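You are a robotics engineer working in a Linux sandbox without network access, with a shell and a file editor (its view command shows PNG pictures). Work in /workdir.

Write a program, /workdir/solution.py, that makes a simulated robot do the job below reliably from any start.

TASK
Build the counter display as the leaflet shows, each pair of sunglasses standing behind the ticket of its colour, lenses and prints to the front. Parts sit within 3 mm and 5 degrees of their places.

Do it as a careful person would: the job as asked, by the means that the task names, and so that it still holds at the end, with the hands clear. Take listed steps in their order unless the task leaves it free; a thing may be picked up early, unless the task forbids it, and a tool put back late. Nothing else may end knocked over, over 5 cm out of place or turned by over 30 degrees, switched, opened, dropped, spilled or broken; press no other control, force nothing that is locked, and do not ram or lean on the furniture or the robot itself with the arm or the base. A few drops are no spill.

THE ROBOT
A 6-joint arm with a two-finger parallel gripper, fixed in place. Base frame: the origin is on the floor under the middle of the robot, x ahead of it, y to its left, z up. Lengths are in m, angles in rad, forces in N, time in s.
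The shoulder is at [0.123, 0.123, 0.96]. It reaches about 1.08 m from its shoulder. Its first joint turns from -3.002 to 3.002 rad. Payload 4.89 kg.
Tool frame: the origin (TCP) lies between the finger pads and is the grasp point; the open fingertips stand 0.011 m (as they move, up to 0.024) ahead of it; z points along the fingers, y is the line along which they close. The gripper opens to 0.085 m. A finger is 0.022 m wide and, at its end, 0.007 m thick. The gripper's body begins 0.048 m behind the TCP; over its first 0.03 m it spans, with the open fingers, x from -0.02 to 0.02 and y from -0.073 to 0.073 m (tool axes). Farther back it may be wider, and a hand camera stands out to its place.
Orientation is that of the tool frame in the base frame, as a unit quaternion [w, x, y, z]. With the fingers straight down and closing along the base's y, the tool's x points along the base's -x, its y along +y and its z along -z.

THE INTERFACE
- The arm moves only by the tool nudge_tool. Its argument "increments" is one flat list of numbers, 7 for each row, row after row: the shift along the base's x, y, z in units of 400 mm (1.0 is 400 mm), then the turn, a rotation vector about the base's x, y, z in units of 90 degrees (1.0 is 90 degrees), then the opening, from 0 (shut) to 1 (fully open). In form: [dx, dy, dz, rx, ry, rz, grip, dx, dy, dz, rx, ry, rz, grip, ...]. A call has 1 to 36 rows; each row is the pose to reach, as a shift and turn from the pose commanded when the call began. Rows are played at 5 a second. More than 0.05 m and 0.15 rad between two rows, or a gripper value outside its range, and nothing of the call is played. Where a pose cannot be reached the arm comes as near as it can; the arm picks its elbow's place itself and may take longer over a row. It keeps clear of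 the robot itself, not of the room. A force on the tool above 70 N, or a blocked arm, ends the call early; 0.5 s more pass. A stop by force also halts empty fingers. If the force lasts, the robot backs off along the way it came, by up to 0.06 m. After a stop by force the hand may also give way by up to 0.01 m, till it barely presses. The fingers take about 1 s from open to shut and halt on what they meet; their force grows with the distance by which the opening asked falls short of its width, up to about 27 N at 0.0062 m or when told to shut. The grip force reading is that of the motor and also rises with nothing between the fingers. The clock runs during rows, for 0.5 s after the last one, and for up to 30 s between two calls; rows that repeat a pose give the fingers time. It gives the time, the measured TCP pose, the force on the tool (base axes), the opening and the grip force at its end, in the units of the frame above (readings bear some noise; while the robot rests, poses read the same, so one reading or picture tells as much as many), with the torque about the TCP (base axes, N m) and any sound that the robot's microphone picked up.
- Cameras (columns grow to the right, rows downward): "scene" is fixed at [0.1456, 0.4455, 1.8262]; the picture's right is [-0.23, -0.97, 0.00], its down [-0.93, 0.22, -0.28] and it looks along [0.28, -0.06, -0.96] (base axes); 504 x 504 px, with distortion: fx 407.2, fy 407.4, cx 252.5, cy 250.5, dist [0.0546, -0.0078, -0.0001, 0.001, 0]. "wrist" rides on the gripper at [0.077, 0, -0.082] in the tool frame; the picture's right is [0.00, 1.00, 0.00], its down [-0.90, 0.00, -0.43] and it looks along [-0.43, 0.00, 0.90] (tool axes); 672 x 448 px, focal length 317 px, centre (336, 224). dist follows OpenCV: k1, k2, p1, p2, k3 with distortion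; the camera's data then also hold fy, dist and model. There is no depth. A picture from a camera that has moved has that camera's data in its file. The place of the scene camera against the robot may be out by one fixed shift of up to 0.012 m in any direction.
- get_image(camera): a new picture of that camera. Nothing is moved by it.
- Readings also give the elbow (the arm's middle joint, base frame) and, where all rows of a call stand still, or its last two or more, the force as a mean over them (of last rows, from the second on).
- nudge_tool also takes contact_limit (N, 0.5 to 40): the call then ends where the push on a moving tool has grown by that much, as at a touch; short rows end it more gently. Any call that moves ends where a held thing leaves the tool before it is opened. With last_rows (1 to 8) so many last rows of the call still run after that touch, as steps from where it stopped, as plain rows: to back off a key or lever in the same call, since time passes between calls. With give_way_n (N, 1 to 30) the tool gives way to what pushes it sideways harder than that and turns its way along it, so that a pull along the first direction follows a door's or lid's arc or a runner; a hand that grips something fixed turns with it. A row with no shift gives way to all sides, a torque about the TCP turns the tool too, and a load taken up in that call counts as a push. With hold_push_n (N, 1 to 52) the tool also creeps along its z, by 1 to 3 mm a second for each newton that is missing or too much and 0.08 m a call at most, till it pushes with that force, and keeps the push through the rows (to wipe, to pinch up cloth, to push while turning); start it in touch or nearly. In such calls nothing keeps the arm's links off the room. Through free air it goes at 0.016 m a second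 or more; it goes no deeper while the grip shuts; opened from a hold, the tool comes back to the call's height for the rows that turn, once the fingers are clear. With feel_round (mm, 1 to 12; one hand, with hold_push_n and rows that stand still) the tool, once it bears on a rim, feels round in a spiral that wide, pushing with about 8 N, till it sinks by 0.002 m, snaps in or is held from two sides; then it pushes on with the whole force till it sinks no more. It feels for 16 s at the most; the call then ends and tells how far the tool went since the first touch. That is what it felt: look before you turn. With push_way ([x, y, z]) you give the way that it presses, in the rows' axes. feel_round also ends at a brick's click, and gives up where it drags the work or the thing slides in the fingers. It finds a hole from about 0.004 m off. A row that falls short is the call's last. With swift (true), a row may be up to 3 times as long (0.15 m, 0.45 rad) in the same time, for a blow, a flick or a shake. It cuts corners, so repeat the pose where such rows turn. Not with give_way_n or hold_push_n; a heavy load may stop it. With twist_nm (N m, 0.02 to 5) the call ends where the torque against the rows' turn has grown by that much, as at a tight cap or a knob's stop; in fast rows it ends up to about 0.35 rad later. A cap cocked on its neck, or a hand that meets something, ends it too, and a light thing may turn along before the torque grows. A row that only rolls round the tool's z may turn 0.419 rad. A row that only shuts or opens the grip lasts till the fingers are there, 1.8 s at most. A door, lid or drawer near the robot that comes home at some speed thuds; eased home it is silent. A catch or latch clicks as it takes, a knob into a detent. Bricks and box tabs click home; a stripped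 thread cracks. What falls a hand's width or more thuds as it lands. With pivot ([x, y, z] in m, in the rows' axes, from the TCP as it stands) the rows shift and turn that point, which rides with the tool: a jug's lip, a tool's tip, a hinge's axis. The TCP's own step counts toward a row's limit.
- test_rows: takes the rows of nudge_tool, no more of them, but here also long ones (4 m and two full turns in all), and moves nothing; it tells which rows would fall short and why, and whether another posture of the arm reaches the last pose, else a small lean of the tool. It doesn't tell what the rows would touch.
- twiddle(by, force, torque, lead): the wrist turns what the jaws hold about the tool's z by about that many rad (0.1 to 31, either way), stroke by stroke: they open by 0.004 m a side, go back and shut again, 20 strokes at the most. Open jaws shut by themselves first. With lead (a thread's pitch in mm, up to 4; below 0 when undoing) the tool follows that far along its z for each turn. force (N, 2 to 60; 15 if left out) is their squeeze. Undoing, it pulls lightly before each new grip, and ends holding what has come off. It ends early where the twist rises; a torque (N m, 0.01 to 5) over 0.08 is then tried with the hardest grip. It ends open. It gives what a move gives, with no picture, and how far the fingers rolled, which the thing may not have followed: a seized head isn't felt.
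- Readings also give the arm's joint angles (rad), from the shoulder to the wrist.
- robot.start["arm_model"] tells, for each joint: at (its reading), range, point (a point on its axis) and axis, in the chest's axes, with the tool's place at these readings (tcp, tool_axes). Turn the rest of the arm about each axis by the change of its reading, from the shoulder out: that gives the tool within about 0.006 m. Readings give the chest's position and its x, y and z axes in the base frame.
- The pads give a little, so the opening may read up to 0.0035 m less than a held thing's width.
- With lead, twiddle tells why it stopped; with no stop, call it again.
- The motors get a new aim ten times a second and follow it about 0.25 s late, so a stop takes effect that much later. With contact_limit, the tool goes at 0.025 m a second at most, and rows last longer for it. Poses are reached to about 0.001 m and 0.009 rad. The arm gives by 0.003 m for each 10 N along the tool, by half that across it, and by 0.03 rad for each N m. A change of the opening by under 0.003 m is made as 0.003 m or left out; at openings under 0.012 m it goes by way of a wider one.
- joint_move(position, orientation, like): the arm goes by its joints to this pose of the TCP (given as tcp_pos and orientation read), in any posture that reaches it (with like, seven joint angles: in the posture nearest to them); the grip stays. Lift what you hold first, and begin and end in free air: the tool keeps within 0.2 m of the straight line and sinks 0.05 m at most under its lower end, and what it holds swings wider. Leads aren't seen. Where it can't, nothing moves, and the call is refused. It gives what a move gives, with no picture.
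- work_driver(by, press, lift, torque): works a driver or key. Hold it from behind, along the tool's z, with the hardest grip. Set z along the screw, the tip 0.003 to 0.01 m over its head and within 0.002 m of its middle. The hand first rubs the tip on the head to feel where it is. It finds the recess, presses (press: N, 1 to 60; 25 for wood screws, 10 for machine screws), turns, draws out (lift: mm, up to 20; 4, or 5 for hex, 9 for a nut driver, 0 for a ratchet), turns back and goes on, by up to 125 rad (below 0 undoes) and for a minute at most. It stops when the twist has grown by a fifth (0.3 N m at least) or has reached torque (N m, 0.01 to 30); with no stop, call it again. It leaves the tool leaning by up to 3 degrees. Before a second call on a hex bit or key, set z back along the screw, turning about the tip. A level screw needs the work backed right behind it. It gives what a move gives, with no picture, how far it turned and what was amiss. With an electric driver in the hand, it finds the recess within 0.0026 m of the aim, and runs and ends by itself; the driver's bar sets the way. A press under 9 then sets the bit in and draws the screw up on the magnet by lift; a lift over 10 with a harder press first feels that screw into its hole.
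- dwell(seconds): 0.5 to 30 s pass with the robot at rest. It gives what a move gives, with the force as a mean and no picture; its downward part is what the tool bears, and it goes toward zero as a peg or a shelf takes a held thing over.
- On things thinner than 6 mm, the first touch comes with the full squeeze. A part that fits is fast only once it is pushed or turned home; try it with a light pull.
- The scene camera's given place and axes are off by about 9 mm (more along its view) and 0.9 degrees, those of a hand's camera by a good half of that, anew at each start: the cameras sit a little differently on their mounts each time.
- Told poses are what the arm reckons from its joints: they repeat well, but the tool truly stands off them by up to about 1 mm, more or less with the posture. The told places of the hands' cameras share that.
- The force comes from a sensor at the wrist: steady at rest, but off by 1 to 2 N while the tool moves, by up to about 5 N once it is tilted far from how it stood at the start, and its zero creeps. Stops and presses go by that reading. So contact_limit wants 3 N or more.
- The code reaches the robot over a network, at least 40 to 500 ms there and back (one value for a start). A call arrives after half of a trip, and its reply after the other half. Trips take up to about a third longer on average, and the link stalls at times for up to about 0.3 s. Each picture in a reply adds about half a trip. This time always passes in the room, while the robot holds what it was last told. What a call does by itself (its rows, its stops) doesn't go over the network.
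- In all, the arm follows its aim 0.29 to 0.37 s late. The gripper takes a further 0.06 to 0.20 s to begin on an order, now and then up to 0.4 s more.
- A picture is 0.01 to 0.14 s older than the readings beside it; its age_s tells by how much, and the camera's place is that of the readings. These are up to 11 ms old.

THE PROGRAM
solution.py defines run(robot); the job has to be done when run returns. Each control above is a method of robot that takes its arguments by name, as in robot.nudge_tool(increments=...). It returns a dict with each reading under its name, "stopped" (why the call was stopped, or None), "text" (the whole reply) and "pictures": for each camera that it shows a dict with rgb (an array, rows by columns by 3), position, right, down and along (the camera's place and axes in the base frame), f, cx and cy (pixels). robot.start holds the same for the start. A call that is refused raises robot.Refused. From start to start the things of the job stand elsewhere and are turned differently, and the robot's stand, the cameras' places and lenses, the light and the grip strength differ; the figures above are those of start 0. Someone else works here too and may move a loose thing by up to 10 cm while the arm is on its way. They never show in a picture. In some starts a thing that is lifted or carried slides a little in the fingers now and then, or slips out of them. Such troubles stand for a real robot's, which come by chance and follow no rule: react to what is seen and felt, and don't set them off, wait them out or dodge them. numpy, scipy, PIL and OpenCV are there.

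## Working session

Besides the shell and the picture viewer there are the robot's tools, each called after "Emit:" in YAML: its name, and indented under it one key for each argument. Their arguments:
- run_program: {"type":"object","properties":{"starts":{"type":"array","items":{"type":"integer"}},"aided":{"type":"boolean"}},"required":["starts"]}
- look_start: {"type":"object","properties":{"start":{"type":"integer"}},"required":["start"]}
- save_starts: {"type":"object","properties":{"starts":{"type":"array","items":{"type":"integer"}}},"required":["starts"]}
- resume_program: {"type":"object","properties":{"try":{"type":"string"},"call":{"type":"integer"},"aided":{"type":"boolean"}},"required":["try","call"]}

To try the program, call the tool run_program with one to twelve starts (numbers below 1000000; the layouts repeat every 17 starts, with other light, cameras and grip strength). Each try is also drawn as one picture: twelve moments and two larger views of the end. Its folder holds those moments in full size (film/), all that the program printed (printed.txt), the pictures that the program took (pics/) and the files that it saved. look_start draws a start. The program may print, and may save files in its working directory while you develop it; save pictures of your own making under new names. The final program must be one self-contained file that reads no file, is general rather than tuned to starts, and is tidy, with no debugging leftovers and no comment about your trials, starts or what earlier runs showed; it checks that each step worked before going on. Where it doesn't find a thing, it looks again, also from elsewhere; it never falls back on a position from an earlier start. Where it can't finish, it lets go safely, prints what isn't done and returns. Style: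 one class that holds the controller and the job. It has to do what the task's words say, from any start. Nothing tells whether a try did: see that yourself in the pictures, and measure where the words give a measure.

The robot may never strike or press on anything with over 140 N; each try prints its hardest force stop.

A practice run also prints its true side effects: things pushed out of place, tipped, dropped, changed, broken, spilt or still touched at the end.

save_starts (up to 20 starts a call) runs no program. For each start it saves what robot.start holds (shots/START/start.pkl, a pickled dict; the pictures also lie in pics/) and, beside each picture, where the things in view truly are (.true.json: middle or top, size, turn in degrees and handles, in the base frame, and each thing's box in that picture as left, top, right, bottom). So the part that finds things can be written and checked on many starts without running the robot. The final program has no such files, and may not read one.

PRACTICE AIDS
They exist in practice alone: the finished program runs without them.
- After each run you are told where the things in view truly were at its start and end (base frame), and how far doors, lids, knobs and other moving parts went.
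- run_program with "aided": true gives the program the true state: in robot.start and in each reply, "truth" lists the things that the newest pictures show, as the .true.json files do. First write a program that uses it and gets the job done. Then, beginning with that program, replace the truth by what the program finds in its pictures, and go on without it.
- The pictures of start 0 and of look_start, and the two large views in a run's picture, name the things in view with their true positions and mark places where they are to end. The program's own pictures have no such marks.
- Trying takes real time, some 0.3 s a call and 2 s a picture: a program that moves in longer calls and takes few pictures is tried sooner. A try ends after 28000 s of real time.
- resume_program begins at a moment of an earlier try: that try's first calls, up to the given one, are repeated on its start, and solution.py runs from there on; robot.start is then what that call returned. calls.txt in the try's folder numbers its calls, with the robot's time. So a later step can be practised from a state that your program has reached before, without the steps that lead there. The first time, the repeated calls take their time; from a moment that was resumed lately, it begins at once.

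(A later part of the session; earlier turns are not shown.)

```bash
cd /workdir; sed -n 1,400p part3.py
```

```text
    # ------------------------------------------------------------ taking stock

    def spot_base(self, view, frame, size):
        """The base's rough pose, from the colour of its wood."""
        tint = tints(view.smooth)
        usual = np.median(tint[tint[..., 2] > np.percentile(tint[..., 2], 60)], axis=0)
        wood = ramp(tint[..., 0] - usual[0], 0.08, 0.25) * ramp(tint[..., 2] - usual[2], -1.8, -1.4)
        return self.bars(BASE, [view], [wood.astype(np.float32)], frame, size, 1)[0][0]

    def calibrate(self, scene):
        """Looks at the base from several sides and finds its pose, the table's colour and the hand camera's true mount."""
        rough = self.spot_base(scene, pose(600, 300), (1200, 1800))
        heading = yaw_of(rough) + np.sign(rough[:2, 1] @ (rough[:2, 3] - self.arm.root[:2])) * np.pi / 2
        self.fixtures = [solids(pose(*rough[:3, 3], heading - np.pi / 2), np.array([block(2000, 700, -50, 150)]))]
        views, sightings = [], []
        for swing, pitch, roll, distance in ((0, -5, 0, 340), (-90, -5, 0, 330), (-30, -5, 30, 300), (0, 30, 0, 300),
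                                             (30, -5, -30, 300), (90, -5, 0, 330), (0, 0, 0, 270)):
            view = self.look(apply(rough, (0, 0, 22)), distance, heading + swing * DEG, pitch * DEG, roll * DEG)
            if not views:
                rough = self.spot_base(view, rough, (600, 450))
            tries = [self.search(BASE, rough @ pose(yaw=flip), [view], (20, 20, 24, 0, 0, 3 * DEG), (4, 4, 8, 1, 1, 1.5 * DEG))
                     for flip in ((0,) if views else (0, np.pi))]
            tries = [self.search(BASE, T, [view], (4, 4, 6, 0, 0, DEG), (1, 1, 2, 1, 1, 0.5 * DEG)) for T, _ in tries]
            seen = self.fit(BASE, max(tries, key=lambda t: t[1])[0], [view], (5, 5, 5, 0.02, 0.02, 0.02))
            view.slopes.clear()
            if seen.good > 0.55:
                views.append(view)
                sightings.append(inv(self.camera(view)) @ seen.T)
                rough = pose(*seen.T[:3, 3], yaw_of(seen.T))
        if len(views) < 5:
            raise Setback("the base was not found")

        def misses(x):
            return np.concatenate([(pixels(v, apply(inv(v.tool @ self.eye @ twist(x[4:])) @ rough @ pose(*x[:4]), BASE.P[::20]))
                                    - pixels(v, apply(M, BASE.P[::20]))).ravel() for v, M in zip(views, sightings)])

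        x = least_squares(misses, np.zeros(10), x_scale=(5, 5, 5, 0.02, 5, 5, 5, 0.01, 0.01, 0.01), loss="soft_l1").x
        self.eye = self.eye @ twist(x[4:])
        self.base = thing_at(BASE, rough @ pose(*x[:4]))
        self.table, self.heading, self.things = self.base.T[2, 3], heading, [self.base]
        around = np.array([a + s * np.subtract(b, a) for a, b in rim(400, 224, 0) for s in np.linspace(0, 1, 30)])
        shown = [(view, *self.project(view, self.base.T, around)) for view in views]
        self.cast = np.median(np.vstack([tints(sample(view.smooth, uv[ok])) for view, uv, ok in shown]), axis=0)
        return views

    def fit_mount(self, things, views):
        """Refines the hand camera's mount, the table's height and the poses of things that rest on it, all at once."""
        def rest(x, i):
            return things[i].T @ pose(x[7 + 3 * i], x[8 + 3 * i], x[6], x[9 + 3 * i])

        for thing in things:
            thing.T = self.on_table(thing.T)
        x = self.adjust([(view, thing.form, lambda x, v=view, i=i: inv(v.tool @ self.eye @ twist(x[:6])) @ rest(x, i), ())
                         for view in views for i, thing in enumerate(things)],
                        (5, 5, 5, 0.01, 0.01, 0.01, 3) + (5, 5, 0.02) * len(things), (5, 4, 3, 2, 1.5)).x
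        self.eye, self.table = self.eye @ twist(x[:6]), self.table + x[6]
        for i, thing in enumerate(things):
            thing.T = rest(x, i)

    def read_leaflet(self, bench):
        """Finds the leaflet's plan; gives its pose and the colour that it shows over each post."""
        for across in (130, 20, 240, -100, -220):
            view = self.look(apply(bench, (across, 195, 45)), 310, self.heading, 30 * DEG)
            tries = [T if T[:2, 0] @ bench[:2, 0] > 0 else T @ pose(yaw=np.pi) for T, _ in
                     self.bars(PLAN, [view], [self.tone(view, "wood")], bench @ pose(across, 230), (500, 220), 4)]
            T, score = max((self.search(PLAN, T, [view], (16, 20, 0, 0, 0, 0.2), (2, 2, 1, 1, 1, 0.03)) for T in tries),
                           key=lambda t: t[1])
            seen = self.fit(PLAN, T, [view], (3, 3, 1, 0.02, 0.005, 0.03))
            if seen.good > 0.7 and seen.count > 0.6 * len(PLAN.P):
                break
        else:
            raise Setback("the leaflet's plan was not found")
        view = self.look(apply(seen.T, (0, 0, 45)), 220, yaw_of(seen.T) + np.pi / 2, 35 * DEG)
        T = self.fit(PLAN, seen.T, [view], (3, 3, 1, 0.02, 0.005, 0.03)).T @ SHEET
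        spots = [(x, y) for y in (-56, 16) for x in (-85, 85)]
        patch = np.array([(x, y, 0) for x in range(-70, 71, 2) for y in range(-12, 13, 2)])
        tint = np.array([tints(sample(view.smooth, self.project(view, T, (patch + (*spot, 0)) * PLAN_SCALE)[0]))[:, :2].mean(0)
                         for spot in spots])
        hue = dict(zip(COLOURS, np.array([(0.9, 0.45), (0.2, -1), (-0.4, 0.9), (-0.85, -0.5)])))
        order = max(itertools.permutations(COLOURS), key=lambda names: sum(t @ hue[n] for t, n in zip(tint, names)))
        DBG("plan", order, tint - tint.mean(0))
        return T, dict(zip(spots, order))

    def fill_racks(self, views):
        """Finds the parts that stand in the racks, the surest first."""
        tries = []
        for rack in [t for t in self.things if t.form in RACKS]:
            for at, forms in RACKS[rack.form]:
                for form in forms:
                    part = thing_at(form, rack.T @ at, None, rack, slot=at, sunk=rack.form.size[2] - at[2, 3])
                    near = self.best_views(views, form, part.T)
                    if form is TICKET:
                        strip = [(x, y, 20) for x in range(-14, 15, 2) for y in range(-3, 4)]
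                        shown = [(v, *self.project(v, part.T, strip)) for v in near]
                        part.colour = max(COLOURS, key=lambda c: sum(sample(self.tone(v, c), uv)[ok].sum() for v, uv, ok in shown))
                    tries.append((self.fit_seated(part, near), part))
        for seen, part in sorted(tries, key=lambda pair: -pair[0].good):
            wanted = any(form is part.form and colour == part.colour for form, colour, _ in self.missing())
            vacant = not any(t.on is part.on and t.slot is part.slot for t in self.things)
            DBG("rack", part.form.name, seen.good, wanted and vacant)
            if wanted and vacant and (seen.good > 0.35 or part.form is MIRROR):
                part.T, part.home = seen.T, (part.on, part.slot, part.sunk)
                self.things.append(part)

    def fit_seated(self, part, views):
        """Fits a part that stands in a hole or slot, where it may lean."""
        form, others, T = part.form, self.around(part), part.on.T @ part.slot
        about = T @ pose(z=4)
        spans, steps, sigma = form.play
        for scale in (1, 0.4):
            T = self.search(form, T, [self.in_colour(view, part.colour) for view in views], np.multiply(spans, scale),
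                            np.multiply(steps, 0.5 + scale / 2), others, about)[0]
        return self.weigh(part, self.fit(form, T, views, sigma, others, about), views)

    def around(self, thing):
        return [t for t in self.things if t is not thing and apart(t.T, thing.T) < 330]

    def missing(self):
        wanted = [(POST_RACK, None, 1), (TICKET_RACK, None, 1), (STAND, None, 1), (HEADER, None, 1), (CRADLE, None, 4),
                  *((GLASSES, colour, 1) for colour in COLOURS), (UPRIGHT, None, 2), (TALL_POST, None, 2), (MIRROR, None, 1),
                  *((TICKET, colour, 1) for colour in COLOURS), (SHORT_POST, None, 2)]
        counts = [(form, colour, n - sum(t.form is form and t.colour == colour for t in self.things)) for form, colour, n in wanted]
        return [entry for entry in counts if entry[2] > 0]

    def take_stock(self):
        """Calibrates the camera, reads the leaflet and finds every part."""
        scene = self.make_view(self.robot.start["pictures"]["scene"], False)
        self.move(raised(self.tool, max(0, self.table + 290 - self.tool[2, 3])))
        try:
            views = self.calibrate(scene)
        except Setback:
            self.travel(pose(380, -150, self.table + 320) @ DOWN)
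            views = self.calibrate(self.picture("scene"))
        bench = pose(*self.base.T[:3, 3], self.heading - np.pi / 2)
        self.fixtures = [solids(bench, np.array([block(2000, 700, -50, 0), block(700, 330, 0, 215, 560, -100),
                                                 block(700, 700, 0, 190, -560, 0), block(700, 370, 0, 215, 560, 200)]))]
        sheet, colours = self.read_leaflet(bench)
        self.fixtures.append(solids(sheet, LEAFLET))
        stations = ((-400, 80, 20), (-420, -150, 20), (-130, -190, 0), (130, -190, 0), (330, -150, 0), (520, -130, -20), (420, 70, -20))
        for shift, pitch in ((0, 5), (90, 20), (-70, -10)):
            views += [self.look(apply(bench, (u + shift * np.sign(u), v, 20)), 400, self.heading + swing * DEG, pitch * DEG)
                      for u, v, swing in stations]
            for stage in ((POST_RACK, TICKET_RACK, STAND, HEADER, CRADLE), (GLASSES, SHORT_POST)):
                for form, colour, count in self.missing():
                    if form in stage:
                        self.things += self.find(form, views, bench @ pose(0, -20), (1300, 720), count, colour, self.things)
                if STAND in stage:
                    self.fit_mount([t for t in self.things if t.form in (BASE, POST_RACK, TICKET_RACK, HEADER, CRADLE)], views)
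                    self.fill_racks(views)
                for view in views:
                    view.slopes.clear()
            if not self.missing():
                break
        else:
            raise Setback("not found: " + ", ".join(f"{colour or ''} {form.name}".strip() for form, colour, _ in self.missing()))
        self.measure_bench(bench, views, sheet)
        self.list_seats(colours)
        DBG("stock", [(t.form.name, t.colour, (inv(bench) @ t.T)[:2, 3].round()) for t in self.things])

    def measure_bench(self, bench, views, sheet):
        """Notes the part of the table that the job takes up, the table's front edge, and what the arm has to keep clear of."""
        taken = np.vstack([apply(inv(bench) @ t.T, t.form.P)[:, :2] for t in self.things])
        low, high, top = taken.min(0), taken.max(0), raised(bench, self.table - bench[2, 3])
        guess = top @ pose(y=low[1] - 20)
        views = self.best_views(views, EDGE, guess)
        seen = self.fit(EDGE, self.search(EDGE, guess, views, (0, 90, 0, 0, 0, 0.2), (3, 3, 1, 1, 1, 0.015))[0], views, (0, 3, 0, 0, 0, 0.02))
        DBG("edge", seen.good)
        found = seen.good > 0.6
        self.bench = Record(T=top, low=low, high=high, edge=seen.T if found else guess @ pose(y=70))
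        beside = np.array([block(400, 800, 0, 220, high[0] + 290), block(400, 800, 0, 120, low[0] - 320)])
        self.fixtures = [solids(seen.T if found else guess @ pose(y=-100), EDGE.boxes), solids(top, beside), solids(sheet, LEAFLET)]

    def list_seats(self, colours):
        """The seats in the leaflet's order.

        Each tells its step, its part, the seats beneath it, its pose on the base, how deep the part goes in,
        and how far in front of it the hand stops to see it.
        """
        def seat(step, form, on, at, depth, aside, colour=None):
            self.seats.append(Record(step=step, form=form, on=on, at=at, depth=depth, aside=aside, colour=colour,
                                     part=None, tries=0, trouble="it was not reached"))
            return self.seats[-1]

        uprights = [seat(1, UPRIGHT, [], pose(x, 74, 6), 16, 0) for x in (-75, 75)]
        mirror = seat(2, MIRROR, uprights, pose(0, 74, 22), 150, 22)
        seat(3, HEADER, uprights + [mirror], pose(0, 74, 162), 10, 45)
        posts = {(x, y): seat(4, form, [], pose(x, y, 6), 16, 0)
                 for form, y in ((TALL_POST, 16), (SHORT_POST, -56)) for x in (-85, 85)}
        cradles = {spot: seat(5 + (spot[1] > 0), CRADLE, [posts[spot]], posts[spot].at @ pose(0, -6, posts[spot].form.boxes[0, 1, 2]),
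                              10, 55) for spot in colours}
        for spot, cradle in cradles.items():
            seat(7, TICKET, [cradle], cradle.at @ pose(0, -19.5, 15), 7, 22, colours[spot])
        for spot, cradle in cradles.items():
            seat(8, GLASSES, [cradle], cradle.at @ pose(0, 6, 16), 6, 0, colours[spot])

    # ------------------------------------------------------------ keeping track

    def shift(self, thing, T):
        """Notes a thing's new pose; what stands on it goes along."""
        change = T @ inv(thing.T)
        for other in self.things:
            if other is thing or other.on is thing:
                other.T = change @ other.T

    def on_table(self, T):
        return pose(*T[:2, 3], self.table, yaw_of(T))

    def locate(self, thing, views, trust=True):
        """Finds a thing that stands on the table again, also if it was moved; tells whether it is in sight.

        Sunglasses that were moved may have toppled, and need a closer look.
        """
        others = self.around(thing)
        seen = self.refine(thing.form, self.on_table(thing.T), views, thing.colour, others, 4.0)
        if self.convincing(thing.form, seen):
            if trust or apart(seen.T, thing.T) > 4:
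                self.shift(thing, seen.T)
            return True
        found = self.find(thing.form, views, thing.T, np.add(thing.form.bar[0], (260, 260)), 1, thing.colour,
                          [t for t in others if t.on is not thing])
        DBG("moved?", thing.form.name, thing.colour, seen.good, seen.count, [apart(f.T, thing.T) for f in found])
        for match in found:
            turned = not thing.form.sided and match.T[:2, 0] @ thing.T[:2, 0] < 0
            self.shift(thing, match.T @ pose(yaw=np.pi * turned))
            thing.astray = thing.form is GLASSES
        return bool(found)

    def sight(self, part):
        """Looks at a part and its neighbours, until the part is found."""
        carrier = part.on or part
        for distance, swing, pitch in ((230, 0, 5), (340, 0, 5), (330, -50, 15), (330, 50, -10)):
            top = apply(part.T, (0, 0, 0.7 * part.form.size[2]))
            view = self.look(top, distance, self.bearing(part.T) + swing * DEG, pitch * DEG)
            found = self.locate(carrier, [view])
            for other in self.things:
                if not (other.on or other.astray or other is carrier) and self.project(view, other.T, other.form.P)[1].mean() > 0.8:
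                    self.locate(other, [view], trust=False)
            if found and part.on:
                seen = self.fit_seated(part, [view])
                found = self.convincing(part.form, seen) or part.form is MIRROR
                part.T = seen.T if found else part.T
            if found:
                return
        part.astray = True
        raise Setback(f"the {part.form.name} was not found")

    def slot_places(self, part, seat, views):
        """Fits of a part in or over its seat and its rack's slot, where they are near."""
        spot, fits = part.T, []
        for on, at, depth in [(self.base, seat.at, seat.depth)] + [part.home] * bool(part.home):
            if np.linalg.norm((on.T @ at - spot)[:2, 3]) < 120:
                if on is self.base:
                    self.fit_base(views)
                else:
                    self.locate(on, views)
                part.T, part.on, part.slot = on.T @ at, on, at
                seated = self.fit_placed(part, views) if on is self.base else self.fit_seated(part, views)
                seated.worth += 0.08
                loose = [self.fit_free(part, raised(seated.T, h), views) for h in np.arange(0, depth + 1, 4) if part.form is not MIRROR]
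                fits += [Record(**vars(seen), place=(on, at, depth)) for seen in [seated] + loose]
        part.T, part.on = spot, None
        return fits

    def rests(self, part, T):
        """Whether a part at T would bear on the table or on another thing."""
        boxes = obstacles([t for t in self.things if t is not part], self.fixtures[1:])
        return extent(part.form, T)[0, 2] < self.table + 4 or gaps(*solids(raised(T, -4), part.form.boxes), *boxes).min() < 0

    def resting_places(self, part, views, expected):
        """Fits of a part where it is expected and where the views hint that it stands, lies or leans."""
        form, others, hints = part.form, [t for t in self.things if t is not part], [expected] * (expected is not None)
        floors = {0} | {2 * round((apply(t.T, t.form.P)[:, 2].max() - self.table) / 2)
                        for t in others if t.form in (BASE, CRADLE, *RACKS) and apart(t.T, part.T) < 400}
        boxes = obstacles([t for t in others if t.form is not GLASSES], self.fixtures[1:])
        smooth = [1 / (1 + np.sqrt(slopes(view, 1.0)[..., ::2].sum(2)) / 0.04) - 1 for view in views]
        for R, height in itertools.product([np.eye(4), *form.falls], floors):
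            low, high = extent(form, R)
            length, width, top = high - low
            looks = [(smooth, (length - 5, width - 5, 5), top)] * (form.tone != "metal" and not part.colour)
            if part.colour or form.tone:
                toned = [self.tone(view, part.colour or form.tone) for view in views]
                looks.append((toned, form.bar, form.level) if stands(R) else (toned, (length, width, 10), 0.7 * top))
            for images, bar, level in looks:
                poses = [T @ pose(*-(low + high)[:2] / 2, height - low[2]) @ R for T, score in
                         self.bars(Record(bar=bar, level=level + height), views, images, part.T, (440, 440), 12) if score > 0.1]
                hints += [T for T in poses if gaps(*solids(T, form.boxes), *boxes).min() > -10 and self.rests(part, T)][:2 if height else 4]
        fits = sorted((self.weigh(part, self.refine(form, T, views, part.colour, others), views) for T in hints), key=lambda seen: -seen.worth)
        leaning = [self.fit_free(part, seen.T, views, (3, 2, 1, 1)) for seen in fits[:3] if seen.count]
        for seen in fits:
            seen.worth += 0.05
        return [Record(**vars(seen), place=(None, None, 0)) for seen in fits + leaning
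                if gaps(*solids(seen.T, form.boxes), *boxes).min() > -7 and extent(form, seen.T)[0, 2] > self.table - 4
                and self.rests(part, seen.T) and self.shows_its_material(part, seen.T, views)]

    def shows_its_material(self, part, T, views):
        """Whether a cradle shows white on top unless it is upside down; other parts look alike from all sides."""
        if part.form is not CRADLE or abs(T[2, 2]) < 0.7:
            return True
        face = [(x, y, 11 + 11 * np.sign(T[2, 2])) for x in range(-70, 71, 10) for y in (-10, 0, 10)]
        white = max(sample(self.tone(view, "white"), self.project(view, T, face)[0]).mean() for view in views)
        return (white > 0.3) == stands(T)

    def recover(self, part, seat):
        """Searches for a part that has slipped or sits askew, from where it was last known to be over the whole table.

        A find counts only when views aimed at it bear it out.
        """
        def lead(T, glimpsed=False):
            at, expected = middle(form, T)[:3, 3], T if glimpsed or self.rests(part, T) else None
            if expected is None:
                at[2] = (in_seat[2] if np.linalg.norm((in_seat - at)[:2]) < 120 else self.table) + form.size[2] / 2
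            return Record(at=at, expected=expected, glimpsed=glimpsed)

        form, in_seat = part.form, (self.base.T @ seat.at)[:3, 3]
        leads = [lead(T) for T in (part.T, part.origin, *(self.bench.T @ pose(x, y, 300) for x in (0, -330, 330) for y in (-180, 30)))]
        self.move(self.highest(self.tool, 25))
        visited, best = [], None
        while leads and len(visited) < 14 and (best is None or leads[0].glimpsed):
            spot = leads.pop(0)
            if any(np.linalg.norm(spot.at - other.at) < 45 and other.glimpsed >= spot.glimpsed for other in visited):
                continue
            visited.append(spot)
            part.T = pose(*spot.at[:2], self.table, yaw_of(self.bench.T))
            views = [self.look(spot.at, distance, None, pitch * DEG, roll * DEG)
                     for distance, pitch, roll in ((320, 5, 0), (230, 15, 25), (230, 15, -25))]
            fits = self.slot_places(part, seat, views)
            if not any(seen.good > 0.75 and seen.worth > 0.5 for seen in fits):
                fits += self.resting_places(part, views, spot.expected)
            for seen in fits:
                seen.rank = (seen.worth + 0.25 * (seen.good - 0.5)) * seen.count / (seen.count + 60)
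                seen.off = middle(form, seen.T)[:3, 3] - spot.at
            fits = sorted((seen for seen in fits if self.convincing(form, seen)), key=lambda seen: -seen.rank)
            DBG("NOTE recover", *[(seen.good, seen.worth, seen.count, seen.place[0] and seen.place[0].form.name, seen.off, seen.T[2, :3].round(1)) for seen in fits[:3]])
            for seen in fits:
                sure = seen.rank > 0.33 and (seen.good + seen.worth > 1 or form is GLASSES)
                if sure and np.linalg.norm(seen.off) < 50 and (best is None or seen.rank > best.rank):
                    best = seen
            leads[:0] = [lead(seen.T, True) for seen in fits[:1] if seen.rank > (best.rank if best else 0.2)]
        if best is None:
            self.things.remove(part)
            raise Setback(f"the {form.name} was not found again")
        part.T, (part.on, part.slot, part.sunk) = best.T, best.place
        part.astray = not part.on and not (best.T[2, 2] > 0.999 and best.T[2, 3] < self.table + 3)

    def read_front(self, part):
        """Turns a part's own frame so that its print is on the front, and the right way up."""
        frame = middle(part.form, part.T)
        heading = yaw_of(frame) + np.sign(frame[:2, 1] @ (frame[:2, 3] - self.arm.root[:2])) * np.pi / 2
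        faces = (self.lettered(part, self.look(frame[:3, 3], 190, heading - np.pi / 2, 0.0, roll * DEG)) for roll in (38, -38))
        face = next(faces)
        if face.contrast < 0.03:
            other = next(faces)
            if face.contrast < max(other.contrast * (other.front != face.front), 0.014):
                face = Record(front=not face.front, height=other.height if other.contrast > 0.014 else part.form.size[2])
        flip = pose(yaw=0 if face.front else np.pi)
        if part.form is TICKET and face.height < 11 and not part.on:
            flip = flip @ pose(z=24) @ turn("y", np.pi)
        part.T = part.T @ flip
        if part.on:
            part.slot = part.slot @ flip

    # ------------------------------------------------------------ handling

    @staticmethod
    def grasps(form):
        """Each way to hold a part: its cost, the tool's pose in the part's frame, and the width between the jaws."""
        found = []
        for yaw, x, y, z, past, cost in form.grips:
            width = form.size[0 if yaw else 1] - 2 * abs(y)
            for tilt, flip in itertools.product(range(-56, 57, 8), (0, 180)):
                G = (pose(x, y, z, (yaw + flip) * DEG) @ turn("y", tilt * DEG) @ DOWN @ pose(z=past - fingertip(width)))
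                if gaps(*solids(G, hand_boxes(width)[6:]), *solids(np.eye(4), form.boxes)).min() > 0.5:
                    found.append((cost + abs(tilt) / 8 + (tilt / 30) ** 2, G, width))
        return sorted(found, key=lambda grasp: grasp[0])

    @staticmethod
    def slant_grasps(form):
        """The same for a fallen part: across one of its edges; for sunglasses the temples, a lens or its lower rim."""
        if form is GLASSES:
            sides = [(pose(0, 3, 33.5) @ inv(ON_FACE), 6.0, (0, -8, 8), (0, -16, 16)),
                     (pose(0, -10, 23.6) @ ON_FACE, 47.0, (-35, 35), (0, -48, 48, -56, 56)),
                     (pose(0, -10.2, 10) @ turn("x", np.pi), 4.0, (-35, 35), (0, -16, 16))]
            return [(abs(x) / 4 + abs(tilt) / 16, pose(x) @ side @ pose(yaw=flip * DEG) @ turn("y", tilt * DEG) @ DOWN
                     @ pose(z=7 - fingertip(width)), width)
                    for side, width, places, tilts in sides for x, tilt, flip in itertools.product(places, tilts, (0, 180))]
        found, centre, half = [], form.boxes[0].mean(0), (form.boxes[0, 1] - form.boxes[0, 0]) / 2
        for (i, j, k), si, sj, flip, tilt, deep, short in itertools.product(
                itertools.permutations(range(3)), (1, -1), (1, -1), (1, -1), (0, 34 * DEG, 42 * DEG), (4, 9, 18, 40),
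                (0.1, 1.5) if form is TICKET else (1.5, 5)):
            if half[k] < 30:
                u, v, y = np.eye(3)[[i, j, k]] * np.c_[[si, sj, flip]]
                z, G = -u * np.cos(tilt) - v * np.sin(tilt), np.eye(4)
                tip = (centre + u * max(half[i] - deep, short + 11 * np.sin(tilt) - half[i])
                       + v * max(half[j] - deep, short + 11 * np.cos(tilt) - half[j]))
                G[:3] = np.c_[np.cross(y, z), y, z, tip - z * fingertip(2 * half[k])]
                if gaps(*solids(G, hand_boxes(2 * half[k])[6:]), *solids(np.eye(4), form.boxes)).min() > 0.5:
                    found.append((short / 2 + abs(np.log2(deep / 18)), G, 2 * half[k]))
        return found

    def approach_cost(self, T, gap, part, supports, lift, least=1.5):
```

```bash
cd /workdir; sed -n 400,720p part3.py
```

```text
    def approach_cost(self, T, gap, part, supports, lift, least=1.5):
        """What it costs to come down onto the tool pose T and rise from it; infinite with less than the least room."""
        ends = np.array([T, raised(T, lift)])
        if not self.reaches(ends).all():
            return np.inf
        way = self.within_reach([raised(T, dz) for dz in (0, 8, 20, 35, 50, 70, 90, 120)])
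        room = self.clearance(way, gap, [t for t in self.things if t is not part and t not in supports]).min()
        if supports:
            room = min(room, gaps(*solids(T, hand_boxes(gap)), *obstacles(supports)).min() + 4)
        spare = self.posture(ends).spare.min()
        tips = apply(T, [(x, y, fingertip(gap)) for x in (-11, 11) for y in (-gap / 2, gap / 2)])
        if room < least or tips[:, 2].min() < self.table - 0.5:
            return np.inf
        return 40 / max(room, 1.5) + 3 * max(1.5 - room, 0) + 0.1 * max(25 - spare, 0)

    def plan_grasp(self, part, seat, jaws=None, least=1.5):
        """The best grasp for taking a part from where it is to its seat, or None."""
        best = None
        goals = [self.base.T @ seat.at @ pose(yaw=2 * np.pi * k / part.form.turns) for k in range(part.form.turns)]
        lift = 30 + (part.sunk if part.on else 0)
        for cost, G, width in self.grasps(part.form):
            if best and cost + 1.4 > best.cost:
                break
            if not self.reaches(part.T @ G) or jaws is not None and G[:3, 1] @ jaws < 0.5:
                continue
            cost += 4 * sum(np.allclose(G, other) for other in part.failed)
            supports = [self.base] + [s.part for s in seat.on if s.form is CRADLE and s.part]
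            placing, k = min((self.approach_cost(goal @ G, width + 7, part, supports, seat.depth + 8), k)
                             for k, goal in enumerate(goals))
            if best and cost + placing > best.cost or np.isinf(placing):
                continue
            for slack, toll in ((22, 0), (14, 1), (8, 3)):
                total = cost + placing + toll + self.approach_cost(part.T @ G, width + slack, part, [part.on] if part.on else [], lift, least)
                if np.isfinite(total) and (best is None or total < best.cost):
                    best = Record(cost=total, G=G, width=width, opening=width + slack, lift=lift,
                                  turn=pose(yaw=2 * np.pi * k / part.form.turns))
        return best

    def fit_close(self, part, views):
        """Corrects a part's pose by a picture from just above it. A ticket is taken as upright in its rack's slot."""
        form, others = part.form, self.around(part)
        if part.on and part.on.form is TICKET_RACK:
            seen = self.fit(TICKET_RACK, self.on_table(part.on.T), views, (1.5, 1.5, 0, 0, 0, 0.01), self.around(part.on))
            self.shift(part.on, seen.T)
            found = self.convincing(TICKET_RACK, seen) and self.fit_seated(part, views).cover > 0.2
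            seen.T = seen.T @ part.slot
        else:
            about = middle(form, part.T)
            length = 2 * extent(form, inv(about) @ part.T)[1, 0]
            step = min(2 / length, 0.1)
            sigma = (1.2, 1.2, 0.3, 0.004, 0.004, 0.02) if part.on else (2, 2, 0.3, 0, 0, 4 / length)
            starts = [part.T]
            if form is not MIRROR:
                starts.append(self.search(form, part.T, views, (3, 3, 0, 0, 0, 2 * step), (0.6, 0.6, 1, 1, 1, step), others, about)[0])
            seen = max((self.weigh(part, self.fit(form, T, views, sigma, others, about), views) for T in starts), key=lambda t: t.worth)
            found = self.convincing(form, seen) or form is MIRROR
        DBG("pregrasp", seen.good, seen.count, (inv(part.T) @ seen.T)[:3, 3], np.degrees(rotvec(inv(part.T) @ seen.T)))
        if not found:
            raise Setback(f"the {form.name} is no longer where it was")
        part.T = seen.T

    def close_on(self, part, grasp):
        """Comes down round a part and shuts the fingers on it."""
        form = part.form
        DBG("grasp", grasp.cost, grasp.G[:3, 3], np.degrees(np.arccos(-grasp.G[2, 2])), grasp.opening)
        above = self.headroom(part, part.T @ grasp.G, grasp.opening) + 22
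        self.travel(retreat(part.T @ grasp.G, above), grasp.opening)
        self.fit_close(part, [self.picture()])
        T = part.T @ grasp.G
        self.move(self.within_reach(retreat(T, above - 14)), 8.0)
        if self.move(T, 4.0, contact_limit=8) or apart(self.tool, T) < 2:
            self.set_opening(0)
            DBG("gripped", self.gap, grasp.width, self.force, (inv(T) @ self.tool)[:3, 3])
            if max(grasp.width - 5, 0.6 * grasp.width - 1) < self.gap < grasp.width + 3:
                self.take_hold(part, grasp)
                return
            self.set_opening(grasp.opening)
        part.failed.append(grasp.G)
        self.move(self.within_reach(retreat(T, above)), 8.0)
        raise Setback(f"the fingers did not get hold of the {form.name}")

    def take_hold(self, part, grasp):
        """Notes how a part sits in the fingers that have just shut on it; they square it up between them."""
        miss = inv(self.tool) @ part.T @ grasp.G
        self.grip = twist(np.r_[miss[:3, 3], rotvec(miss)] * (1, 0, 1, 0, 1, 0)) @ inv(grasp.G)
        self.held, part.width = part, grasp.width
        view, others = self.picture(), self.around(part)
        if part.form is TICKET:
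            part.T = self.search(TICKET, part.T, [view, self.in_colour(view, part.colour)], (2.1, 0.6, 0, 0, 0, 0), (0.3, 0.3, 1, 1, 1, 1),
                                 others, self.pads(), [(2, 0, 0, 0, 0, 0)])[0]
        seen = self.fit(part.form, part.T, [view], (0.6, 0.5, 0.05, 0.003, 0.002, 0.003), others, self.pads())
        DBG("anchor", seen.good, seen.count, (inv(self.tool @ self.grip) @ seen.T)[:3, 3], np.degrees(seen.x[4]))
        if self.convincing(part.form, seen):
            self.grip = inv(self.tool) @ seen.T
        part.anchor = self.grip

    def pick(self, part, grasp):
        """Takes a part and lifts it clear."""
        self.close_on(part, grasp)
        self.move(shifted(self.tool, (part.T[:3, 2] if part.on else np.eye(3)[2]) * grasp.lift), 6.0)
        slide = self.fit_held(self.picture())
        if slide > 3 and not part.on and self.headroom(part, self.tool, part.width) < 7:
            raise Setback(f"the {part.form.name} has slid to the fingertips")
        if slide > 3 or part.form is MIRROR:
            self.move(self.highest(self.tool, 20), 6.0)

    def pads(self):
        """The frame between the pads that hold a part, with its z plumb down."""
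        T = self.tool @ pose(z=fingertip(self.held.width) - 9)
        return T @ turn("y", np.arctan2(-T[2, 0], -T[2, 2]))

    @staticmethod
    def headroom(part, T, opening):
        """How far the tool has to rise from T for its fingertips to pass the part's top."""
        return apply(part.T, part.form.P)[:, 2].max() - apply(T, [(x, 0, fingertip(opening)) for x in (-11, 11)])[:, 2].min()

    def fit_held(self, view, jolted=False):
        """Measures how the part sits in the fingers; tells how far it has gone.

        By its own weight it can only slide down and swing toward hanging straight; a jolt can move it any way.
        """
        part, form = self.held, self.held.form
        before, anchor, pads = self.tool @ self.grip, self.tool @ part.anchor, self.pads()
        step = 1 / np.linalg.norm(apply(inv(pads) @ anchor, form.P)[:, ::2], axis=1).max()
        weight = apply(inv(pads) @ anchor, form.boxes[0].mean(0))
        hanging = np.clip(-np.arctan2(weight[0], max(weight[2], 8)), -0.7, 0.7)
        jolted = jolted and form is not TICKET
        free = jolted or abs(hanging) > 0.1
        plain = self.in_colour(view, part.colour)
        probes = [(0, 0, 3, 0, 0, 0), (0, 0, 0, 0, 3 * step, 0)]

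        def settle(T, loose):
            sigma = (0.3, 0.5, 0.1, 0.003, 0.001, 0.003) if form is MIRROR else (0.3 + 0.4 * loose, 0.5, 0.7, 0.003, 0.003 + 0.012 * loose, 0.003)
            seen = self.fit(form, T, [view], sigma, (), pads, False)
            change = inv(pads) @ seen.T @ inv(anchor) @ pads
            seen.change = np.r_[change[:3, 3], rotvec(change)]
            seen.worth = (self.search(form, seen.T, [plain], (0,) * 6, (1,) * 6, (), pads, probes)[1]
                          - 0.02 * abs(seen.change[0]) - 0.17 * abs(seen.change[4]))
            return seen

        seen = settle(anchor, jolted)
        if form is not MIRROR:
            slides = np.arange(3 - 6 * jolted, np.clip(self.headroom(part, self.tool, part.width), 4, 24), 6)
            swings = 0.15 * np.arange(round(min(hanging, 0) / 0.15) - jolted, round(max(hanging, 0) / 0.15) + jolted + 1)
            moved = max((settle(self.search(form, pads @ twist((0, 0, slide, 0, swing, 0)) @ inv(pads) @ anchor, [plain],
                                            (1 * free, 0, 3, 0, 0.075 * free, 0), (1, 1, 1, 1, 1.2 * step, 1), (), pads, probes)[0], free)
                         for slide in slides for swing in swings), key=lambda t: t.worth)
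            lead = 0.025 if form is GLASSES or moved.good > seen.good + 0.15 else 0.08
            slid = moved.worth > seen.worth + lead and self.convincing(form, moved)
            DBG("held", form.name, "J" * jolted, *[(t.worth, t.good, t.change[:3], np.degrees(t.change[4])) for t in (seen, moved)[:1 + (moved.worth > seen.worth + 0.03)]], "SLID" * int(slid))
            if slid:
                seen, part.anchor = moved, inv(self.tool) @ moved.T
        DBG.fit(self, form, seen, [view], ())
        if self.convincing(form, seen):
            self.grip = inv(self.tool) @ seen.T
        part.T = self.tool @ self.grip
        return np.linalg.norm(apply(part.T, form.P) - apply(before, form.P), axis=1).max()

    def fit_placed(self, part, views):
        """Fits a part that sits on the display, near its known pose."""
        form, others = part.form, self.around(part)
        flat = form in (CRADLE, HEADER, GLASSES)
        sigma = (0.7, 0.7, 0.3, 0.008, 0.002 if flat else 0.008, 0.015)
        near, far = (self.weigh(part, self.fit(form, self.search(form, part.T, views, (span, span, 0, 0, 0, 0.03 * flat), (step, step, 1, 1, 1, 0.01),
                                                                 others, None, [(2, 0, 0, 0, 0, 0), (0, 2, 0, 0, 0, 0)])[0], views, sigma, others), views)
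                     for span, step in ((1.5, 0.5), (6 * flat, 1)))
        return far if flat and far.worth > near.worth + 0.05 and far.good > near.good else near

    def fit_base(self, views):
        """Corrects the base's pose by what the views show of it; tells whether it is there."""
        T, others, sigma = self.on_table(self.base.T), self.around(self.base), (1.5, 1.5, 0.5, 0, 0, 0.004)
        seen = self.fit(BASE, T, views, sigma, others)
        if seen.good < 0.65 and seen.count >= 150:
            T = self.search(BASE, T, views, (6, 6, 0, 0, 0, 0.02), (1.5, 1.5, 1, 1, 1, 0.01), others)[0]
            far = self.fit(BASE, T, views, sigma, others)
            seen = far if far.good > seen.good + 0.1 else seen
        DBG("base", seen.good, seen.count, (inv(self.base.T) @ seen.T)[:3, 3], np.degrees(seen.x[5]))
        if seen.good > 0.55 and seen.count >= 80:
            self.shift(self.base, seen.T)
        return self.convincing(BASE, seen)

    def measure_seat(self, seat, view):
        """The pose that a part takes in its seat, from what the picture shows of the base and of the parts beneath."""
        found = self.fit_base([view])
        goal = self.base.T @ seat.at
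        offsets = []
        for below in (s for s in seat.on if s.form is not MIRROR):
            part = below.part
            seen = self.fit_placed(part, [view])
            DBG("carrier", part.form.name, seen.good, seen.count, (inv(self.base.T @ below.at) @ seen.T)[:3, 3], np.degrees(rotvec(inv(self.base.T @ below.at) @ seen.T)))
            if self.convincing(part.form, seen):
                part.T, found = seen.T, True
            elif found and seen.count > 150 and seen.good < 0.2:
                part.astray, below.part, below.trouble = True, None, f"the {part.form.name} is not in its seat"
                raise Setback(below.trouble)
            if part.form is CRADLE:
                share = 1 if seat.form is TICKET else 0.5
                measured = inv(goal) @ part.T @ inv(below.at) @ seat.at
                goal = goal @ pose(*share * measured[:3, 3], share * yaw_of(measured))
            else:
                top = (0, 0, part.form.size[2])
                offsets.append(apply(part.T, top) - apply(self.base.T @ below.at, top))
        if offsets:
            goal = shifted(goal, np.mean(offsets, axis=0) * (1, 1, 0))
        return goal if found else None

    def insert(self, seat, goal, offsets):
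        """Lowers the held part into its seat, trying beside the aim where it lands on the rim; tells whether it went in.

        A push would tip a cradle: sunglasses are only set down, and a ticket is left at its slot's mouth to sink in.
        Sunglasses rock back a little onto their temples, so they are aimed a little forward.
        """
        form, depth, home = seat.form, seat.depth, goal @ inv(self.grip)
        floor, limit, done = {GLASSES: (2, 3, 3.3), MIRROR: (-6, 3, 30)}.get(form, (-6, 8, 0.35 * depth + 0.5))
        for offset in [(0, -0.8)] if form is GLASSES else offsets:
            aim = shifted(home, goal[:3, :2] @ offset)
            if not self.align(raised(aim, depth + 3), contact_limit=4):
                return False
            if form is TICKET:
                self.play([raised(aim, depth - 0.7)] * 3, contact_limit=3)
                DBG("insert", offset, self.tool[2, 3] - home[2, 3], self.force, (inv(goal) @ self.tool @ self.grip)[:3, 3])
                return True
            heights = np.r_[np.arange(depth + 2, max(depth - 12, 8), -1.0), np.arange(depth - 12, 8, -4),
                            np.arange(floor, min(8, depth + 2), 1.0)[::-1], floor]
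            self.play([raised(aim, h) for h in heights], contact_limit=limit)
            for _ in range(2):
                left = self.tool[2, 3] - home[2, 3]
                if form is GLASSES or not 2 < left < depth - 1:
                    break
                DBG("push on", left, (inv(goal) @ self.tool @ self.grip)[:2, 3])
                self.move(raised(self.tool, floor - left), 3.0 if form is MIRROR else 1.0, contact_limit=limit + 3)
            DBG("insert", offset, self.tool[2, 3] - home[2, 3], self.force, (inv(goal) @ self.tool @ self.grip)[:3, 3])
            if self.tool[2, 3] - home[2, 3] < done:
                return True
            self.move(raised(self.tool, max(depth + 4 - self.tool[2, 3] + home[2, 3], 3)), 4.0)
            if self.fit_held(self.picture(), True) > 1.5:
                break
        return False

    def hover(self, goal, height, extra=0.0):
        """The tool's pose that holds the part so high over a goal, and up to so much higher as the arm reaches."""
        return self.within_reach(self.highest(raised(goal @ inv(self.grip), height), extra))

    def lower_onto(self, goal, depth=0.0):
        """Carries the held part over a resting pose and lowers it until it touches."""
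        self.travel(self.hover(goal, depth + 8, 25))
        self.fit_held(self.picture())
        self.move(raised(goal @ inv(self.grip), -6), 2.0, contact_limit=4)
        DBG("rested", self.force, (inv(goal) @ self.tool @ self.grip)[:3, 3])

    def let_go(self, part, T):
        """Opens the fingers round a part that rests at T, and lifts them clear."""
        part.T, self.held = T, None
        if part.form is TICKET:
            self.set_opening(part.width + 3.5)
        self.set_opening(max(part.width + 7, 13))
        if abs(self.tool[2, 1]) > 0.3:
            self.move(retreat(self.tool, 45), 4.0)
        self.move(self.within_reach(raised(self.tool, self.headroom(part, self.tool, self.opening) + 18)), 8.0)

    def regrip(self, grasp):
        """Stands the held plate on the base, and takes a new hold on it with the fingers loosely round it."""
        part, rest = self.held, self.base.T @ REST @ grasp.rest
        self.lower_onto(rest)
        self.held = None
        self.set_opening(part.width + 7)
        self.move(rest @ grasp.G, 4.0, contact_limit=8)
        self.set_opening(0)
        part.T = rest
        self.take_hold(part, grasp)
        self.move(raised(self.tool, 25), 6.0)
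        self.fit_held(self.picture())

    def place(self, seat, grasp):
        """Carries the held part to its seat, puts it in and lets go."""
        part = self.held
        for offsets in AIMS:
            beside = self.base.T @ pose(0, -seat.aside) @ seat.at @ grasp.turn
            self.travel(self.hover(beside, seat.depth + 8, 20))
            self.fit_held(self.picture())
            jolted = not self.move(self.hover(beside, seat.depth + 8), 5.0, contact_limit=4)
            view = self.picture()
            if self.fit_held(view, jolted) > 3 or jolted:
                self.move(self.hover(beside, seat.depth + 8), 5.0, contact_limit=4)
                view = self.picture()
            goal = self.measure_seat(seat, view)
            if goal is None:
                self.sight(self.base)
                continue
            goal = goal @ grasp.turn
            if self.move(self.hover(goal, seat.depth + 8), 5.0, contact_limit=4) and self.insert(seat, goal, offsets):
                break
            self.move(self.within_reach(raised(self.tool, 12)), 4.0)
            self.fit_held(self.picture(), True)
        else:
            part.failed.append(grasp.G)
            raise Setback(f"the {seat.form.name} did not go into its seat")
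        part.on, part.slot, part.sunk, part.astray = self.base, seat.at, seat.depth, False
        self.let_go(part, goal @ inv(grasp.turn))

    def in_place(self, seat, part):
        """Whether a part lies within the tolerance of its seat; sunglasses, which have play, are first held to a closer one."""
        ideal = self.base.T @ seat.at
        miss = middle(seat.form, part.T)[:3, 3] - middle(seat.form, ideal)[:3, 3]
        limit = 2.4 if seat.form is GLASSES and len(part.failed) < 2 else 3.2
        return np.linalg.norm(miss[:2]) < limit and abs(miss[2]) < 3 and angle(ideal, part.T) < 5 * DEG

    def sits_right(self, seat, part, views):
        """Measures a part in its seat; tells whether it is in place, or at least not seen to be out of it."""
        ideal = self.base.T @ seat.at
        seen = free = self.fit_placed(part, views)
        if seen.count < 100:
            return True
        if part.colour or seen.good < 0.55 and part.form is not MIRROR:
            free = max((self.fit_free(part, raised(seen.T, h), views) for h in (0, min(seat.depth, 10) / 2)), key=lambda fit: fit.worth)
        show = lambda s: (s.good, s.worth, (inv(middle(part.form, ideal)) @ middle(part.form, s.T))[:3, 3], np.degrees(rotvec(inv(ideal) @ s.T)))
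        DBG("placed", part.form.name, seen.count, show(seen), show(free))
        if free.worth + 0.25 * free.good > seen.worth + 0.25 * seen.good + 0.06:
            seen = free
        part.astray = not self.convincing(part.form, seen)
        if not part.astray:
```

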